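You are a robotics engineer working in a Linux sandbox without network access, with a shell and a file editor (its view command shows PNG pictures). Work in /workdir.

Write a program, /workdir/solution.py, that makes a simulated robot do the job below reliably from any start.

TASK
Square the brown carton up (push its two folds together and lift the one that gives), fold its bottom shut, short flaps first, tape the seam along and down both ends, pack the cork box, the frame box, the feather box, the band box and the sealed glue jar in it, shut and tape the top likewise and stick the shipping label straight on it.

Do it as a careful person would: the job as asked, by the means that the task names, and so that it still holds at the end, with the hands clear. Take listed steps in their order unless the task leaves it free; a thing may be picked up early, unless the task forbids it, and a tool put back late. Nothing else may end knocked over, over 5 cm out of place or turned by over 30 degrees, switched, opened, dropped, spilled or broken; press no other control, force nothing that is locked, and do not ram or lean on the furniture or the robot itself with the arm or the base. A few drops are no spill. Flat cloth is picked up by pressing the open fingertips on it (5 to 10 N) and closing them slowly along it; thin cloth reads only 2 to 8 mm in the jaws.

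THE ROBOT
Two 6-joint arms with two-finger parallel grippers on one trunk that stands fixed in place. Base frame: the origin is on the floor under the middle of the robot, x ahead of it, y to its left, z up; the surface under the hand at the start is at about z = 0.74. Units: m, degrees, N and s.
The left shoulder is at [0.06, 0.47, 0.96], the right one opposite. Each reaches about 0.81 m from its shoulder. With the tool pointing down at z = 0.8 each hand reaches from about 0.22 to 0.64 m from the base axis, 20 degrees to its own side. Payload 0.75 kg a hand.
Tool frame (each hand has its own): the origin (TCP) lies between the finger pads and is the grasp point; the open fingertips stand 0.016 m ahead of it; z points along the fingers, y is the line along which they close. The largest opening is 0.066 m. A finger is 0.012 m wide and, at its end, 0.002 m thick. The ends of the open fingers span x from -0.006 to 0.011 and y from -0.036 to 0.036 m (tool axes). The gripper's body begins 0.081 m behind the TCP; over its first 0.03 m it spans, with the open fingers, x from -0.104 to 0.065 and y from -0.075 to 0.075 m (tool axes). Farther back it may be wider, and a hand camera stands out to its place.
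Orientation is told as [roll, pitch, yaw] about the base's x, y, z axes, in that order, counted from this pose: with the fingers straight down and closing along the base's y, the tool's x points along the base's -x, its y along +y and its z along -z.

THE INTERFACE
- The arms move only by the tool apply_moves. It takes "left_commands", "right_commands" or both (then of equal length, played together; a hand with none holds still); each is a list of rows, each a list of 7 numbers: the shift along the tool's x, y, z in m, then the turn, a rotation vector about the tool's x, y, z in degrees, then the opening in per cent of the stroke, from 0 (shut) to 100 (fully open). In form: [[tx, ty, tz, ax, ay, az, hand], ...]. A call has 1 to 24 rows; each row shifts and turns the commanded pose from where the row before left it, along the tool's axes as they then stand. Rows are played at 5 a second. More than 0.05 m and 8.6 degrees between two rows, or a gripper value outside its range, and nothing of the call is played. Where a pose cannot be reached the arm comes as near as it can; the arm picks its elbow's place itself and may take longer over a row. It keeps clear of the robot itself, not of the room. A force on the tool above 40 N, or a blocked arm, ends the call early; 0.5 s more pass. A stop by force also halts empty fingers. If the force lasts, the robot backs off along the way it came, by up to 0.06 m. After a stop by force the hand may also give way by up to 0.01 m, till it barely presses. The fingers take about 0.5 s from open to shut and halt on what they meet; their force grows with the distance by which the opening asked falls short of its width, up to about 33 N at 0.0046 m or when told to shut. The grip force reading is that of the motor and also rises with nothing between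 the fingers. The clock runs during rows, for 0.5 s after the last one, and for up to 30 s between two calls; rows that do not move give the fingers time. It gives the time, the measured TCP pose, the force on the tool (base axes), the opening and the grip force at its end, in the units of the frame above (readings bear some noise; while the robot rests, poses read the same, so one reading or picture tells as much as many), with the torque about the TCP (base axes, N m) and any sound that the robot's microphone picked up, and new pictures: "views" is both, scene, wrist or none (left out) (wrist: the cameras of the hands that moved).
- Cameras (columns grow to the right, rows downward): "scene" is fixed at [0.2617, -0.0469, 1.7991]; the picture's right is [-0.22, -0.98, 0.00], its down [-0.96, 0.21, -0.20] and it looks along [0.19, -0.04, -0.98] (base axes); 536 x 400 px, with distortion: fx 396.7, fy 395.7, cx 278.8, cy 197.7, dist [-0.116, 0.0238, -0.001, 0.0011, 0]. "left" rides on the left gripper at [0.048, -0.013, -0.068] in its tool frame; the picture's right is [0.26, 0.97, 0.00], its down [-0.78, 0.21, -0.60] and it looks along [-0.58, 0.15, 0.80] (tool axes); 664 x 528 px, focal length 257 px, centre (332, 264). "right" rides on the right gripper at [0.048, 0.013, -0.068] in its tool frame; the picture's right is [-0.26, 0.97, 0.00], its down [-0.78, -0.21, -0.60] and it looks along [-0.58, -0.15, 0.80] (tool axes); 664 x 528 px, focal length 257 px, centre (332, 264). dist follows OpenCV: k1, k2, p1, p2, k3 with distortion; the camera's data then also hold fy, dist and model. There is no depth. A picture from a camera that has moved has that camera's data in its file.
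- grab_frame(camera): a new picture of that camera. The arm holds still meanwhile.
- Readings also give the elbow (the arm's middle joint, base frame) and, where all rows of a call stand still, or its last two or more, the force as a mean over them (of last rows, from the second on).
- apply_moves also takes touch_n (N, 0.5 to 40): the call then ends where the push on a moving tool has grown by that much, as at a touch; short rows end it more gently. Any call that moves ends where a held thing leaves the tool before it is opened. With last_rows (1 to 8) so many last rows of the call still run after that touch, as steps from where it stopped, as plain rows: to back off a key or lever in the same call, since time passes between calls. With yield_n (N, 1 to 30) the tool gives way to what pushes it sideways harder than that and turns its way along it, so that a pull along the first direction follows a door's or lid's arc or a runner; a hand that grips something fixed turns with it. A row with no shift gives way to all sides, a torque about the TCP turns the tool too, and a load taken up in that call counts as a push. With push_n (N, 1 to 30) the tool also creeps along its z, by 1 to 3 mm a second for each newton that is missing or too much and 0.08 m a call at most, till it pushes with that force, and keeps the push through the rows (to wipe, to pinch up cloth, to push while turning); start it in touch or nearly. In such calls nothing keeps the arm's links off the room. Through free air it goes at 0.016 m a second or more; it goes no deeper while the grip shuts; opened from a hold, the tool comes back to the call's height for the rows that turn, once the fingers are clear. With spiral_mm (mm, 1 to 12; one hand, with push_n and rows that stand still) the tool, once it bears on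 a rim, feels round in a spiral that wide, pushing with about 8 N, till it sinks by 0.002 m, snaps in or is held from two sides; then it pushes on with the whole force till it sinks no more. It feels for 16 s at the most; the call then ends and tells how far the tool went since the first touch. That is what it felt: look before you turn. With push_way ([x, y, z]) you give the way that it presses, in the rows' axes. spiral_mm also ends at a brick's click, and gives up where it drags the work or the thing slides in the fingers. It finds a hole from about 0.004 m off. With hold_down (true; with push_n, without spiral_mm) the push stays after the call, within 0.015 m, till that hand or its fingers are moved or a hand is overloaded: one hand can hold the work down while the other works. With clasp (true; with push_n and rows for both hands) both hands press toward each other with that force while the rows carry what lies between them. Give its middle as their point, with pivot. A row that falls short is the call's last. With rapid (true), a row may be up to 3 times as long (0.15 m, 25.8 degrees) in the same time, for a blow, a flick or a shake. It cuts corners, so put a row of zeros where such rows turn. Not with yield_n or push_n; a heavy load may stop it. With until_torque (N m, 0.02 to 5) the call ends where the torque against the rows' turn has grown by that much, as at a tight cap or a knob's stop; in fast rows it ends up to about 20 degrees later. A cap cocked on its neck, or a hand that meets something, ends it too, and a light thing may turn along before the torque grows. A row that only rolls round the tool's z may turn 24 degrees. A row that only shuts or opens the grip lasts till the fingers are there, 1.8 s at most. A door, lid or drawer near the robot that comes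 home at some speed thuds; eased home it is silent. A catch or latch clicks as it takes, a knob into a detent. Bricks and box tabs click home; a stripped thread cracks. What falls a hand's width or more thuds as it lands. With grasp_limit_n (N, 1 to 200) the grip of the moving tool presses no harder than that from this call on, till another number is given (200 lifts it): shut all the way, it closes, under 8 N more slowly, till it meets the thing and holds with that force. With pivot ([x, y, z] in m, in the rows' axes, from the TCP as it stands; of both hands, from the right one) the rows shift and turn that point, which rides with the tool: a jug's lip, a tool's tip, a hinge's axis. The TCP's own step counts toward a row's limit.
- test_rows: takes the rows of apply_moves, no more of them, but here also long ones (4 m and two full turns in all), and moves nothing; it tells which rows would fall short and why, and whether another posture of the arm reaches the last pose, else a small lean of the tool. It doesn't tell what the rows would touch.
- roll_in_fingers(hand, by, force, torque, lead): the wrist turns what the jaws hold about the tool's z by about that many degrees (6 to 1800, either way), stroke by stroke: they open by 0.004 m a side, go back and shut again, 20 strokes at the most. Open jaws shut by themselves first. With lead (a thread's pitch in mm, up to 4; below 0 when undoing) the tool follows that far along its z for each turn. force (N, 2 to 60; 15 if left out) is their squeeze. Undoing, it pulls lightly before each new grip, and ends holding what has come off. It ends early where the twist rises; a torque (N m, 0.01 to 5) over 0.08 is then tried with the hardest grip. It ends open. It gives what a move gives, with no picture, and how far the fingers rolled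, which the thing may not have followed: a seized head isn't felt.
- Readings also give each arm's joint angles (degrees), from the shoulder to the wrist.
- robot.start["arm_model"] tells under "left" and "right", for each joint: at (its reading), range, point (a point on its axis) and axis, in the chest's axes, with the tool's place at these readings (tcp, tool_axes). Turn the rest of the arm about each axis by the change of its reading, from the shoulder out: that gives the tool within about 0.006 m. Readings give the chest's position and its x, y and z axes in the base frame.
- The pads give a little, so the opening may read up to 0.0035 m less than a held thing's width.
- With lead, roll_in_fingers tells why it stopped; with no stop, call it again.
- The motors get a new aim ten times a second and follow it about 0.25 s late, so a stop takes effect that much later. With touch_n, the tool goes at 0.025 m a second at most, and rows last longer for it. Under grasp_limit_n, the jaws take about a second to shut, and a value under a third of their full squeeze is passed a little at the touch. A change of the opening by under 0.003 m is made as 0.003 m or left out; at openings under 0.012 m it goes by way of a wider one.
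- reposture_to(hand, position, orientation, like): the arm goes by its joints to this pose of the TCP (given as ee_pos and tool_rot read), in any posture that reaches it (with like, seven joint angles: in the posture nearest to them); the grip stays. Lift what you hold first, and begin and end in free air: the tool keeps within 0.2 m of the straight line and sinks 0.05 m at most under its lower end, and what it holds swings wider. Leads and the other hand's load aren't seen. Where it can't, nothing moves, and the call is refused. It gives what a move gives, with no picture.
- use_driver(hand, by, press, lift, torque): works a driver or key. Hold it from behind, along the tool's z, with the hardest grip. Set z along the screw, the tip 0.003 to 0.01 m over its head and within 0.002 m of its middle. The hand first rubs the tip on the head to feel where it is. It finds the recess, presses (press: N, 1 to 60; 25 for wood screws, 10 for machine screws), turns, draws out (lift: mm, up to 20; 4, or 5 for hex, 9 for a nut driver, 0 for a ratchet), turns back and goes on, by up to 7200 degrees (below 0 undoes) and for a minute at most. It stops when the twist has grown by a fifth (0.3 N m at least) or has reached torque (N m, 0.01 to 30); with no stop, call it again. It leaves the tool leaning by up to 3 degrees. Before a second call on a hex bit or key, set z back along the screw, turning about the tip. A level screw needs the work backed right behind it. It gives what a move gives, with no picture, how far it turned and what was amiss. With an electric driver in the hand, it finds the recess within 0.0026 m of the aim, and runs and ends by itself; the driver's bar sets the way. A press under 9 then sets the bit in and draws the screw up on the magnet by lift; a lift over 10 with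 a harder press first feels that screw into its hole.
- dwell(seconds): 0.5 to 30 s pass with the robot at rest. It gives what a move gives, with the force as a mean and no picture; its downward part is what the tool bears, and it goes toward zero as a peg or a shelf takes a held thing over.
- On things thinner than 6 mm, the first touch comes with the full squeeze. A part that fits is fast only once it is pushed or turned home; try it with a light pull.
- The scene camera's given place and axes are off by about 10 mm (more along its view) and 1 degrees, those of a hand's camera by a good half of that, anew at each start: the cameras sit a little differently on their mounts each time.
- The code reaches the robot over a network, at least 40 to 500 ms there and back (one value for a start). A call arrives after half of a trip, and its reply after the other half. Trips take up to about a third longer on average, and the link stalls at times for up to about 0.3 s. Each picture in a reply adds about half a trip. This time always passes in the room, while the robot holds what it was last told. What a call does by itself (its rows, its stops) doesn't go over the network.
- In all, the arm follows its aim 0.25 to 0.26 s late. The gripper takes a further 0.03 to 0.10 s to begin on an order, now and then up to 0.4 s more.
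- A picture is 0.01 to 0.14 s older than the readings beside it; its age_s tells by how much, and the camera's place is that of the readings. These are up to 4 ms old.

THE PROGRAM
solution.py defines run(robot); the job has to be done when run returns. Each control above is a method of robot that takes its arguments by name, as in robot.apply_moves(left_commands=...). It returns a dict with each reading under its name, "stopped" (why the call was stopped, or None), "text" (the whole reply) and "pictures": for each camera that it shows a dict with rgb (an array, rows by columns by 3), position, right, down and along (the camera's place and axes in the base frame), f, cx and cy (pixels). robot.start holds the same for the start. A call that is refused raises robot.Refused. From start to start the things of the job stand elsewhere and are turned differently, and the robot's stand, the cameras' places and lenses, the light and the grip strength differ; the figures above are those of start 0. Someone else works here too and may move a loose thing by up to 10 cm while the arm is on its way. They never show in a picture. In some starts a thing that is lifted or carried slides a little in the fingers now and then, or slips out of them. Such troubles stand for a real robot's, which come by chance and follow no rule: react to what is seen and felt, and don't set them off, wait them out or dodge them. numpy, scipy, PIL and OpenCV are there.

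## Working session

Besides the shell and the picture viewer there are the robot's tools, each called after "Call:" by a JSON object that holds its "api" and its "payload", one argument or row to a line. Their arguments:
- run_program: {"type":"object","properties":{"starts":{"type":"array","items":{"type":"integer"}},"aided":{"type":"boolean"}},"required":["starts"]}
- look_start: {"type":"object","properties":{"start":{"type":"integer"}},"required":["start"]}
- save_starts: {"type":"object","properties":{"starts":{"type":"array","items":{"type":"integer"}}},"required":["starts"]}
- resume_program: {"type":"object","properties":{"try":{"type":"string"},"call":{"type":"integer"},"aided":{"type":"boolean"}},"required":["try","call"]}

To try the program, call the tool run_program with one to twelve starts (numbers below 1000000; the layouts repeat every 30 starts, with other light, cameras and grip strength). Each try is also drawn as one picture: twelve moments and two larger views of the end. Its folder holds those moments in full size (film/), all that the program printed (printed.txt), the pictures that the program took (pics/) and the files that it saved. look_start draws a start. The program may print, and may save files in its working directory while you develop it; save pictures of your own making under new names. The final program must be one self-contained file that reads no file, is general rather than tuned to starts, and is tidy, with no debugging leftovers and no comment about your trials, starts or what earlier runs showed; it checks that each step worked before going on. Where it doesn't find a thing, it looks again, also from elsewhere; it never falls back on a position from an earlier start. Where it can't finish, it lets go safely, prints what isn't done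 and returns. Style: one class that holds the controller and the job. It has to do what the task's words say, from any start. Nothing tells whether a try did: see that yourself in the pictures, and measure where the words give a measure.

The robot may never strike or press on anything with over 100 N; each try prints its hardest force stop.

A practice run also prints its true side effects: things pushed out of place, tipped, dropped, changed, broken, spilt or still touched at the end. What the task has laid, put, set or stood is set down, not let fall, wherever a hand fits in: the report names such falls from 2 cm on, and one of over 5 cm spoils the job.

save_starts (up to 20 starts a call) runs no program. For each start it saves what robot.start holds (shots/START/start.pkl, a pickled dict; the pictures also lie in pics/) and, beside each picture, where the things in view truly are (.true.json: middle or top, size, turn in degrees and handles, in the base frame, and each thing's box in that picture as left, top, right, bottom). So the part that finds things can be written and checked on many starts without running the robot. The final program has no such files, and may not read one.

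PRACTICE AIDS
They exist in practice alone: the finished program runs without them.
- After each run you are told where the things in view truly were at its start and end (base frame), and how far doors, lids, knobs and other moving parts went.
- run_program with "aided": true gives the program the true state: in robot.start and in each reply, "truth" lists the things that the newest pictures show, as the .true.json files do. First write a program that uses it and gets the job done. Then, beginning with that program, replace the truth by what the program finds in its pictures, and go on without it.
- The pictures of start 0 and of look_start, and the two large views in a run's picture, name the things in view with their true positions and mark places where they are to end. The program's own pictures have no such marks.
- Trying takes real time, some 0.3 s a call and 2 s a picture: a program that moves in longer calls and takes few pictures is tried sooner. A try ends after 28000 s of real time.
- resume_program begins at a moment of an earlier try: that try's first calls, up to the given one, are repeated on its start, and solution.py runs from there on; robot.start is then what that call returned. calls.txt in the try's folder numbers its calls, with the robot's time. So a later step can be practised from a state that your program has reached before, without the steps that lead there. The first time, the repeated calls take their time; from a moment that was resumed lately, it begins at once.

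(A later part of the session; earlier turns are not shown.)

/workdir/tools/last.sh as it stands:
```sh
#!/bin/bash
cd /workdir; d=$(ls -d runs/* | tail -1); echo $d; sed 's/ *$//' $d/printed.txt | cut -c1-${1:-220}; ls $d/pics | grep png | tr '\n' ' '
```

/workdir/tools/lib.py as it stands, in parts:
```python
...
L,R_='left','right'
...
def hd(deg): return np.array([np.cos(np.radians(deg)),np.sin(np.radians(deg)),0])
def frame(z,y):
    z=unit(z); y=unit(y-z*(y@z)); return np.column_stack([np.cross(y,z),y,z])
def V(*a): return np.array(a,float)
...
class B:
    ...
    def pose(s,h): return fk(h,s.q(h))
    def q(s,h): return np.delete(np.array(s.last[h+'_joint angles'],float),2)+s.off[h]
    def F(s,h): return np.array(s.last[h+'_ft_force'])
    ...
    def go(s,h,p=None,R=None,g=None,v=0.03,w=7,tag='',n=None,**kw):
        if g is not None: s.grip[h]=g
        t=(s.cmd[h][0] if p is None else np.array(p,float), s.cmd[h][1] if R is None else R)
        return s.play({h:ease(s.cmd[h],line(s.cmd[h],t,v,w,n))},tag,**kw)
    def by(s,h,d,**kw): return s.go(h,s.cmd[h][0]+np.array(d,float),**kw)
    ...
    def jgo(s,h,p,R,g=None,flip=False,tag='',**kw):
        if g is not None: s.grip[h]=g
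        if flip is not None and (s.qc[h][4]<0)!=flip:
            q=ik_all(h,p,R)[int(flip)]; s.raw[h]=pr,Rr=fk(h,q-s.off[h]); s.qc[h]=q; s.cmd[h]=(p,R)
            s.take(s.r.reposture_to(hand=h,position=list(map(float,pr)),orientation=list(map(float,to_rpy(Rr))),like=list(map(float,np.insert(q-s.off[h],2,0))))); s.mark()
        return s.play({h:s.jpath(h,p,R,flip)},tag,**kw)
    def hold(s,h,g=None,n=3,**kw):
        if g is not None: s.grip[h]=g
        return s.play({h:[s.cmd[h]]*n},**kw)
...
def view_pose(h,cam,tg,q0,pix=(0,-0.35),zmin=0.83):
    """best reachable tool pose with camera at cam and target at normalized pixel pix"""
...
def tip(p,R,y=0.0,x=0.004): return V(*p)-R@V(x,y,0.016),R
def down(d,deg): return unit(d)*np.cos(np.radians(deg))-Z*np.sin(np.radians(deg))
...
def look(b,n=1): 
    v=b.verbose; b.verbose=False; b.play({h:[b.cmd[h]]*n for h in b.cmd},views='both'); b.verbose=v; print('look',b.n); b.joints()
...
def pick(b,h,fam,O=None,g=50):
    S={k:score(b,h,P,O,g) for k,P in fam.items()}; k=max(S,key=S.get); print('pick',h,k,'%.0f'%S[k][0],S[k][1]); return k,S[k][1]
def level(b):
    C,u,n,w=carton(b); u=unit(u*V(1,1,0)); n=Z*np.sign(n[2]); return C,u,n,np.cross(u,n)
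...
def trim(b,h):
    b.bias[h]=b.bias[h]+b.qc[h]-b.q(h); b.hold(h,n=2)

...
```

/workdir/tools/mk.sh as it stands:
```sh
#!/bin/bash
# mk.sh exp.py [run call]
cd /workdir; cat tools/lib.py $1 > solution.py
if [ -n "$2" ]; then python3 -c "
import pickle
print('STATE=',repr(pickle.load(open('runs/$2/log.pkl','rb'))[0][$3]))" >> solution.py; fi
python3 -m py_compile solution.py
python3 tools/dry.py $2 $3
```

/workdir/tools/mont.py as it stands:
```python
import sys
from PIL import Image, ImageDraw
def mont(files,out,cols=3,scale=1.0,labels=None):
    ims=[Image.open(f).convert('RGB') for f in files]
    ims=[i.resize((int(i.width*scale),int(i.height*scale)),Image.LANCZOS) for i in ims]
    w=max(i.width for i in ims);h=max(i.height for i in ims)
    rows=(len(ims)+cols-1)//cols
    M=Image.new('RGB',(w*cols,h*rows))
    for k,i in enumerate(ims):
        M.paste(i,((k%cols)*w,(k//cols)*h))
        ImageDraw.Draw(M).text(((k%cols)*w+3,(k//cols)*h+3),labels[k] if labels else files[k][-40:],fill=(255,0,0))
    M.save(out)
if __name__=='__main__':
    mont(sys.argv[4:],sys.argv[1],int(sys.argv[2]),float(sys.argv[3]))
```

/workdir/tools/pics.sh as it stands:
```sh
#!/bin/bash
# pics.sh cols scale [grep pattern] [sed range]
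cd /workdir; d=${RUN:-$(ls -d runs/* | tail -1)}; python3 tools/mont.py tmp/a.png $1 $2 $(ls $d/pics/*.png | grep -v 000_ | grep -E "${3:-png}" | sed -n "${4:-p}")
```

Call:
{"api": "resume_program", "payload": {
  "try": "070_start0",
  "call": 41,
  "aided": true
}}

```text
start 0: the program ran to its end; ended at 89 s after 6 calls; force stops 0; side effects: order carton is still touched; order carton right is still touched; order carton left is still touched; picture: runs/071_start0/film.png
truly, at the start (base frame, m): brown carton middle [0.39, -0.174, 0.742], turned -68.0 degrees; cork box middle [0.325, 0.031, 0.753], turned 174.0 degrees; brown carton inside top [0.348, -0.191, 0.818], turned -68.0 degrees; frame box middle [0.448, 0.032, 0.76], turned 171.0 degrees; feather box middle [0.336, 0.216, 0.755], turned 150.0 degrees; band box middle [0.481, 0.24, 0.754], turned 179.0 degrees; sealed glue jar middle [0.467, 0.149, 0.759], turned -27.0 degrees; shipping label middle [0.568, 0.125, 0.815], turned -110.0 degrees; brown carton left bottom flap middle [0.3, -0.178, 0.748], turned to 0.0 degrees (shut 90.0, open 0.0); brown carton left wall middle [0.378, -0.146, 0.748], turned to 2.0 degrees (shut 90.0, open 0.0); brown carton front bottom flap middle [0.307, -0.208, 0.742], turned to 0.0 degrees (shut 90.0, open 0.0); brown carton left top flap middle [0.457, -0.115, 0.748], turned to 0.0 degrees (shut 90.0, open 0.0); brown carton front top flap middle [0.472, -0.141, 0.742], turned to 0.0 degrees (shut 90.0, open 0.0); brown carton back bottom flap middle [0.363, -0.347, 0.751], turned to 0.0 degrees (shut 90.0, open 0.0); brown carton back wall middle [0.446, -0.313, 0.751], turned to 178.0 degrees (shut 90.0, open 0.0); label feeder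 middle [0.593, 0.116, 0.777], turned -110.0 degrees
truly, at the end (base frame, m): brown carton middle [0.425, -0.097, 0.753], turned -110.0 degrees; cork box middle [0.315, 0.128, 0.753], turned 159.0 degrees; brown carton inside top [0.387, -0.078, 0.831], turned -110.0 degrees; frame box middle [0.393, 0.291, 0.76], turned 172.0 degrees; feather box middle [0.336, 0.216, 0.755], turned 150.0 degrees; band box middle [0.481, 0.24, 0.754], turned 179.0 degrees; sealed glue jar middle [0.467, 0.149, 0.759], turned -27.0 degrees; shipping label middle [0.568, 0.125, 0.815], turned -110.0 degrees; brown carton left wall middle [0.436, -0.068, 0.758], turned to 2.0 degrees (shut 90.0, open 0.0); brown carton right bottom flap middle [0.283, -0.236, 0.77], turned to -0.0 degrees (shut 90.0, open 0.0); brown carton left bottom flap middle [0.356, -0.039, 0.761], turned to 0.0 degrees (shut 90.0, open 0.0); brown carton back wall middle [0.374, -0.237, 0.772], turned to 177.9 degrees (shut 90.0, open 0.0); brown carton back bottom flap middle [0.29, -0.206, 0.775], turned to 0.0 degrees (shut 90.0, open 0.0); brown carton front bottom flap middle [0.342, -0.066, 0.756], turned to 0.0 degrees (shut 90.0, open 0.0); brown carton left top flap middle [0.515, -0.098, 0.754], turned to 0.0 degrees (shut 90.0, open 0.0); brown carton back top flap middle [0.457, -0.268, 0.768], turned to 0.0 degrees (shut 90.0, open 0.0)
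truly, parts that move: brown carton left bottom flap turns from 90 (shut) to 0 (open) degrees: 0 at the start, 0 to 0 on the way, 0 at the end; brown carton left wall turns from 90 (shut) to 0 (open) degrees: 2 at the start, 2 to 2 on the way, 2 at the end; brown carton front bottom flap turns from 90 (shut) to 0 (open) degrees: 0 at the start, 0 to 0 on the way, 0 at the end; brown carton left top flap turns from 90 (shut) to 0 (open) degrees: 0 at the start, 0 to 0 on the way, 0 at the end; brown carton front top flap turns from 90 (shut) to 0 (open) degrees: 0 at the start, 0 to 0.1 on the way, 0.1 at the end; brown carton back bottom flap turns from 90 (shut) to 0 (open) degrees: 0 at the start, 0 to 0 on the way, 0 at the end; brown carton back wall turns from 90 (shut) to 0 (open) degrees: 178 at the start, 177.9 to 178 on the way, 177.9 at the end; brown carton back top flap turns from 90 (shut) to 0 (open) degrees: 0 at the start, 0 to 0 on the way, 0 at the end
```

```bash
cd /workdir; tools/last.sh 170; sed 's/ *$//' runs/028_start0/printed.txt | cut -c1-110 | head -24
```

```text
runs/071_start0
42 20 F -18 20 z 4.8 27.5 d 357.2 ang 2.0 [0.3817, -0.0847, 0.829] -109.0
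43 25 F -27 25 z 5.5 27.7 d 356.7 ang 2.0 [0.3817, -0.0857, 0.83] -109.0
44 30 F -23 25 z 5.5 28.8 d 357.1 ang 2.0 [0.3837, -0.0837, 0.83] -109.0
45 34 F -27 26 z 6.2 29.0 d 356.8 ang 2.0 [0.3857, -0.0837, 0.831] -110.0
46 38 F -26 28 z 6.5 30.2 d 356.8 ang 2.0 [0.3887, -0.0827, 0.832] -110.0
NOTE 47 ['stops so far: 1', 'stopped in row 5 (left hand): the arm was blocked (hand on something outside); the commanded pose is now the measured one']
ERR RuntimeError('STOP stopped in row 5 (left hand): the arm was blocked (hand on something outside); the commanded pose is now the measured one') [177, 400, 135]

(array([   8.,   11.,  155.,   81.,   18., -137.]), (np.float64(0.006), 'base'))
41 3 FL [-2.  9. 12.] FR 24 21   J bw=177 lw=3 insid 436,-141,821 y-113 t
42 5 FL [-3. 13. 15.] FR 7 -4   J bw=175 lw=5 insid 437,-141,821 y-113 t
43 8 FL [-3. 10. 13.] FR 6 -5   J bw=172 lw=8 insid 438,-140,821 y-113 t
44 15 FL [-1. 10. 11.] FR 6 -4   J bw=165 fbf=1 lw=15 insid 437,-139,821 y-113 t
45 25 FL [-1.  9. 12.] FR 6 -3   J bbf=-1 bw=156 fbf=1 lw=24 insid 437,-138,821 y-113 t
46 40 FL [-2.  8. 13.] FR -0 -1   J bbf=-1 bw=142 fbf=1 lw=38 insid 437,-138,822 y-113 t
47 50 FL [-0.  7. 12.] FR 3 -6   J bbf=-1 bw=133 fbf=-1 lw=47 insid 440,-139,821 y-113 t
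48 60 FL [-1.  6. 10.] FR 2 -7   J bbf=-1 bw=124 fbf=-1 lw=56 insid 440,-139,821 y-113 t
look 50
   J bbf=-1 bw=153 lw=27 rbf=2 rw=27 insid 439,-139,821 y-113 t
51 70 FL [-2.  7. 12.] FR 3 -6   J bbf=-1 bw=114 lw=66 rbf=4 rw=66 insid 440,-139,821 y-113 t
52 80 FL [-1.  6. 11.] FR 6 1   J bbf=-1 bw=105 lw=75 rbf=4 rw=75 insid 440,-139,821 y-113 t
53 90 FL [-1.  6. 11.] FR 5 2   J bbf=-1 bw=95 lw=85 rbf=4 rw=85 insid 440,-139,821 y-113 t
look 55
   J bbf=-1 bw=126 lw=54 rbf=3 rw=54 insid 440,-139,821 y-113 t
56 100 FL [-1.  8. 13.] FR 7 2   J bbf=-1 bw=86 lw=94 rbf=4 rw=94 insid 442,-135,821 y-111 t
57 110 FL [-0.  7. 14.] FR 6 2   J bbf=-1 bw=76 lw=104 rbf=4 rw=104 insid 442,-135,820 y-111 t
look 59
   J bbf=-1 bw=107 lw=73 rbf=3 rw=73 insid 442,-135,821 y-111 t
60 120 FL [-2.  7. 13.] FR 6 2   J bbf=-1 bw=66 lw=114 rbf=3 rw=114 insid 442,-135,820 y-111 t
look 62
   J bbf=-1 bw=97 lw=83 rbf=3 rw=83 insid 442,-135,820 y-111 t
ls: cannot access 'runs/071_start0/pics': No such file or directory
```

```bash
cd /workdir; cat > exp/e49.py <<'EOF'
def main(b):
    b.verbose=False
    C,u,n,w=level(b); t=b.T['shipping label']; print(t); c=V(*t['centre']); d=hd(t['yaw']+90); s=np.cross(Z,d)
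    def sh(tag): t=b.T['shipping label']; print(b.n,tag,t['centre'],t['yaw'],t.get('tilt'),t['size'],'tcp',b.pose(L)[0],'g',b.last['left_grip_width'],b.F(L),'OLD'*(t['t']!=b.last['time_s']))
    b.jgo(R_,*view_pose(R_,V(.52,-.06,.98),c,b.q(R_),zmin=.94,pix=(0,-.55)),flip=None)
    k,f=pick(b,L,{k:[tip(c-.045*d+z*Z,frame(down(d,25),k*Z)) for z in (0,.1)] for k in (1,-1)}); R=frame(down(d,25),k*Z)
    b.jgo(L,*tip(c-.075*d+.1*Z,R),g=50,flip=f); b.go(L,*tip(c-.075*d,R)); trim(b,L); look(b); b.go(L,*tip(c-.045*d,R),v=.005); sh('in'); b.hold(L,0,3); look(b); sh('shut')
    b.by(L,.01*Z-.03*d,v=.005); sh('pull'); b.by(L,.03*Z-.07*d,v=.008); look(b); sh('out'); b.by(L,.2*Z); look(b); sh('up')
EOF
tools/mk.sh exp/e49.py 061_start0 317
```

```text
DRY ERR clearance 324 (np.float64(-0.002), 'shipping label', 'left')
DRY ERR clearance 325 (np.float64(-0.002), 'shipping label', 'left')
```

Call:
{"api": "resume_program", "payload": {
  "try": "061_start0",
  "call": 317,
  "aided": true
}}

```text
start 0: the program ran to its end; ended at 699 s after 13 calls; force stops 0; side effects: order label is still touched; picture: runs/072_start0/film.png
truly, at the start (base frame, m): brown carton middle [0.39, -0.174, 0.742], turned -68.0 degrees; cork box middle [0.325, 0.031, 0.753], turned 174.0 degrees; brown carton inside top [0.348, -0.191, 0.818], turned -68.0 degrees; frame box middle [0.448, 0.032, 0.76], turned 171.0 degrees; feather box middle [0.336, 0.216, 0.755], turned 150.0 degrees; band box middle [0.481, 0.24, 0.754], turned 179.0 degrees; sealed glue jar middle [0.467, 0.149, 0.759], turned -27.0 degrees; shipping label middle [0.568, 0.125, 0.815], turned -110.0 degrees; brown carton left bottom flap middle [0.3, -0.178, 0.748], turned to 0.0 degrees (shut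 90.0, open 0.0); brown carton left wall middle [0.378, -0.146, 0.748], turned to 2.0 degrees (shut 90.0, open 0.0); brown carton front bottom flap middle [0.307, -0.208, 0.742], turned to 0.0 degrees (shut 90.0, open 0.0); brown carton left top flap middle [0.457, -0.115, 0.748], turned to 0.0 degrees (shut 90.0, open 0.0); brown carton front top flap middle [0.472, -0.141, 0.742], turned to 0.0 degrees (shut 90.0, open 0.0); brown carton back bottom flap middle [0.363, -0.347, 0.751], turned to 0.0 degrees (shut 90.0, open 0.0); brown carton back wall middle [0.446, -0.313, 0.751], turned to 178.0 degrees (shut 90.0, open 0.0); label feeder middle [0.593, 0.116, 0.777], turned -110.0 degrees
truly, at the end (base frame, m): brown carton middle [0.414, -0.053, 0.866], turned 149.0 degrees; cork box middle [0.315, 0.128, 0.753], turned 159.0 degrees; brown carton inside top [0.374, -0.119, 0.911], turned 149.0 degrees; frame box middle [0.393, 0.291, 0.76], turned 172.0 degrees; feather box middle [0.336, 0.216, 0.755], turned 150.0 degrees; band box middle [0.481, 0.24, 0.754], turned 179.0 degrees; sealed glue jar middle [0.467, 0.149, 0.759], turned -27.0 degrees; shipping label middle [0.465, 0.167, 1.026], turned -105.0 degrees; brown carton front bottom flap middle [0.394, -0.086, 0.917], turned to 90.4 degrees (shut 90.0, open 0.0); label feeder middle [0.593, 0.116, 0.777], turned -110.0 degrees; brown carton front top flap middle [0.413, -0.054, 0.778], turned to 0.9 degrees (shut 90.0, open 0.0); brown carton right bottom flap middle [0.312, -0.083, 0.913], turned to 90.9 degrees (shut 90.0, open 0.0); brown carton back bottom flap middle [0.349, -0.149, 0.917], turned to 90.2 degrees (shut 90.0, open 0.0); brown carton right wall middle [0.28, -0.062, 0.866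], turned to 87.7 degrees (shut 90.0, open 0.0); leaflet middle [0.813, -0.256, 0.873], turned -87.0 degrees
truly, parts that move: brown carton left bottom flap turns from 90 (shut) to 0 (open) degrees: 0 at the start, -9.6 to 159.6 on the way, 93.6 at the end; brown carton left wall turns from 90 (shut) to 0 (open) degrees: 2 at the start, 2 to 135 on the way, 87.7 at the end; brown carton front bottom flap turns from 90 (shut) to 0 (open) degrees: 0 at the start, -2 to 90.5 on the way, 90.4 at the end; brown carton left top flap turns from 90 (shut) to 0 (open) degrees: 0 at the start, -0.7 to 0 on the way, -0.7 at the end; brown carton front top flap turns from 90 (shut) to 0 (open) degrees: 0 at the start, 0 to 4 on the way, 0.9 at the end; brown carton back bottom flap turns from 90 (shut) to 0 (open) degrees: 0 at the start, -2.6 to 90.4 on the way, 90.2 at the end; brown carton back wall turns from 90 (shut) to 0 (open) degrees: 178 at the start, 45 to 178 on the way, 92.3 at the end; brown carton back top flap turns from 90 (shut) to 0 (open) degrees: 0 at the start, -1 to 1.5 on the way, 0.1 at the end
```

```bash
cd /workdir; tools/last.sh 190; tools/pics.sh 4 0.6 "left|right"
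```

```text
runs/072_start0
{'name': 'shipping label', 'centre': [0.5727, 0.1223, 0.817], 'size': [0.076, 0.114, 0.0], 'yaw': -110.0, 'tilt': 0, 'foot_top_z': [0.814, 0.816], 't': 673.4}
pick left 1 28 False
look 322
   J bbf=90 fbf=90 ftf=1 ltf=-1 rbf=91 rw=88 insid 379,-122,913 y149 t
323 in [0.5727, 0.1223, 0.817] -110.0 0 [0.076, 0.114, 0.0] tcp [0.515  0.1385 0.8231] g 0.0331 [-6.   4.4  2.9]
look 325
   J bbf=90 fbf=90 ftf=1 rbf=91 rw=88 insid 379,-122,913 y149 t
325 shut [0.5757, 0.1233, 0.824] -107.0 0 [0.076, 0.114, 0.0] tcp [0.5186 0.1354 0.8317] g 0.0004 [-9.1  7.3 13.4]
326 pull [0.5467, 0.1363, 0.826] -105.0 2 [0.076, 0.114, 0.0] tcp [0.4897 0.1489 0.8349] g 0.0 [ 7.4 -5.2 -4.8]
look 328
   J bbf=90 fbf=90 ftf=1 rbf=91 rw=88 insid 379,-122,913 y149 t
328 out [0.4697, 0.1633, 0.831] -105.0 39 [0.076, 0.114, 0.0] tcp [0.4221 0.174  0.8642] g 0.0 [ 5.2 -4.2 -5. ]
look 330
   J bbf=90 fbf=90 ftf=1 rbf=91 rw=88 insid 379,-122,913 y149 t
330 up [0.4697, 0.1643, 1.028] -105.0 39 [0.076, 0.114, 0.0] tcp [0.4216 0.1755 1.0618] g 0.0 [ 0.2  0.4 -3.8]

367_left.png 367_right.png 367_scene.png 372_left.png 372_right.png 372_scene.png 375_left.png 375_right.png 375_scene.png 378_left.png 378_right.png 378_scene.png 380_left.png 380_right.png 380_scene.png 
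```

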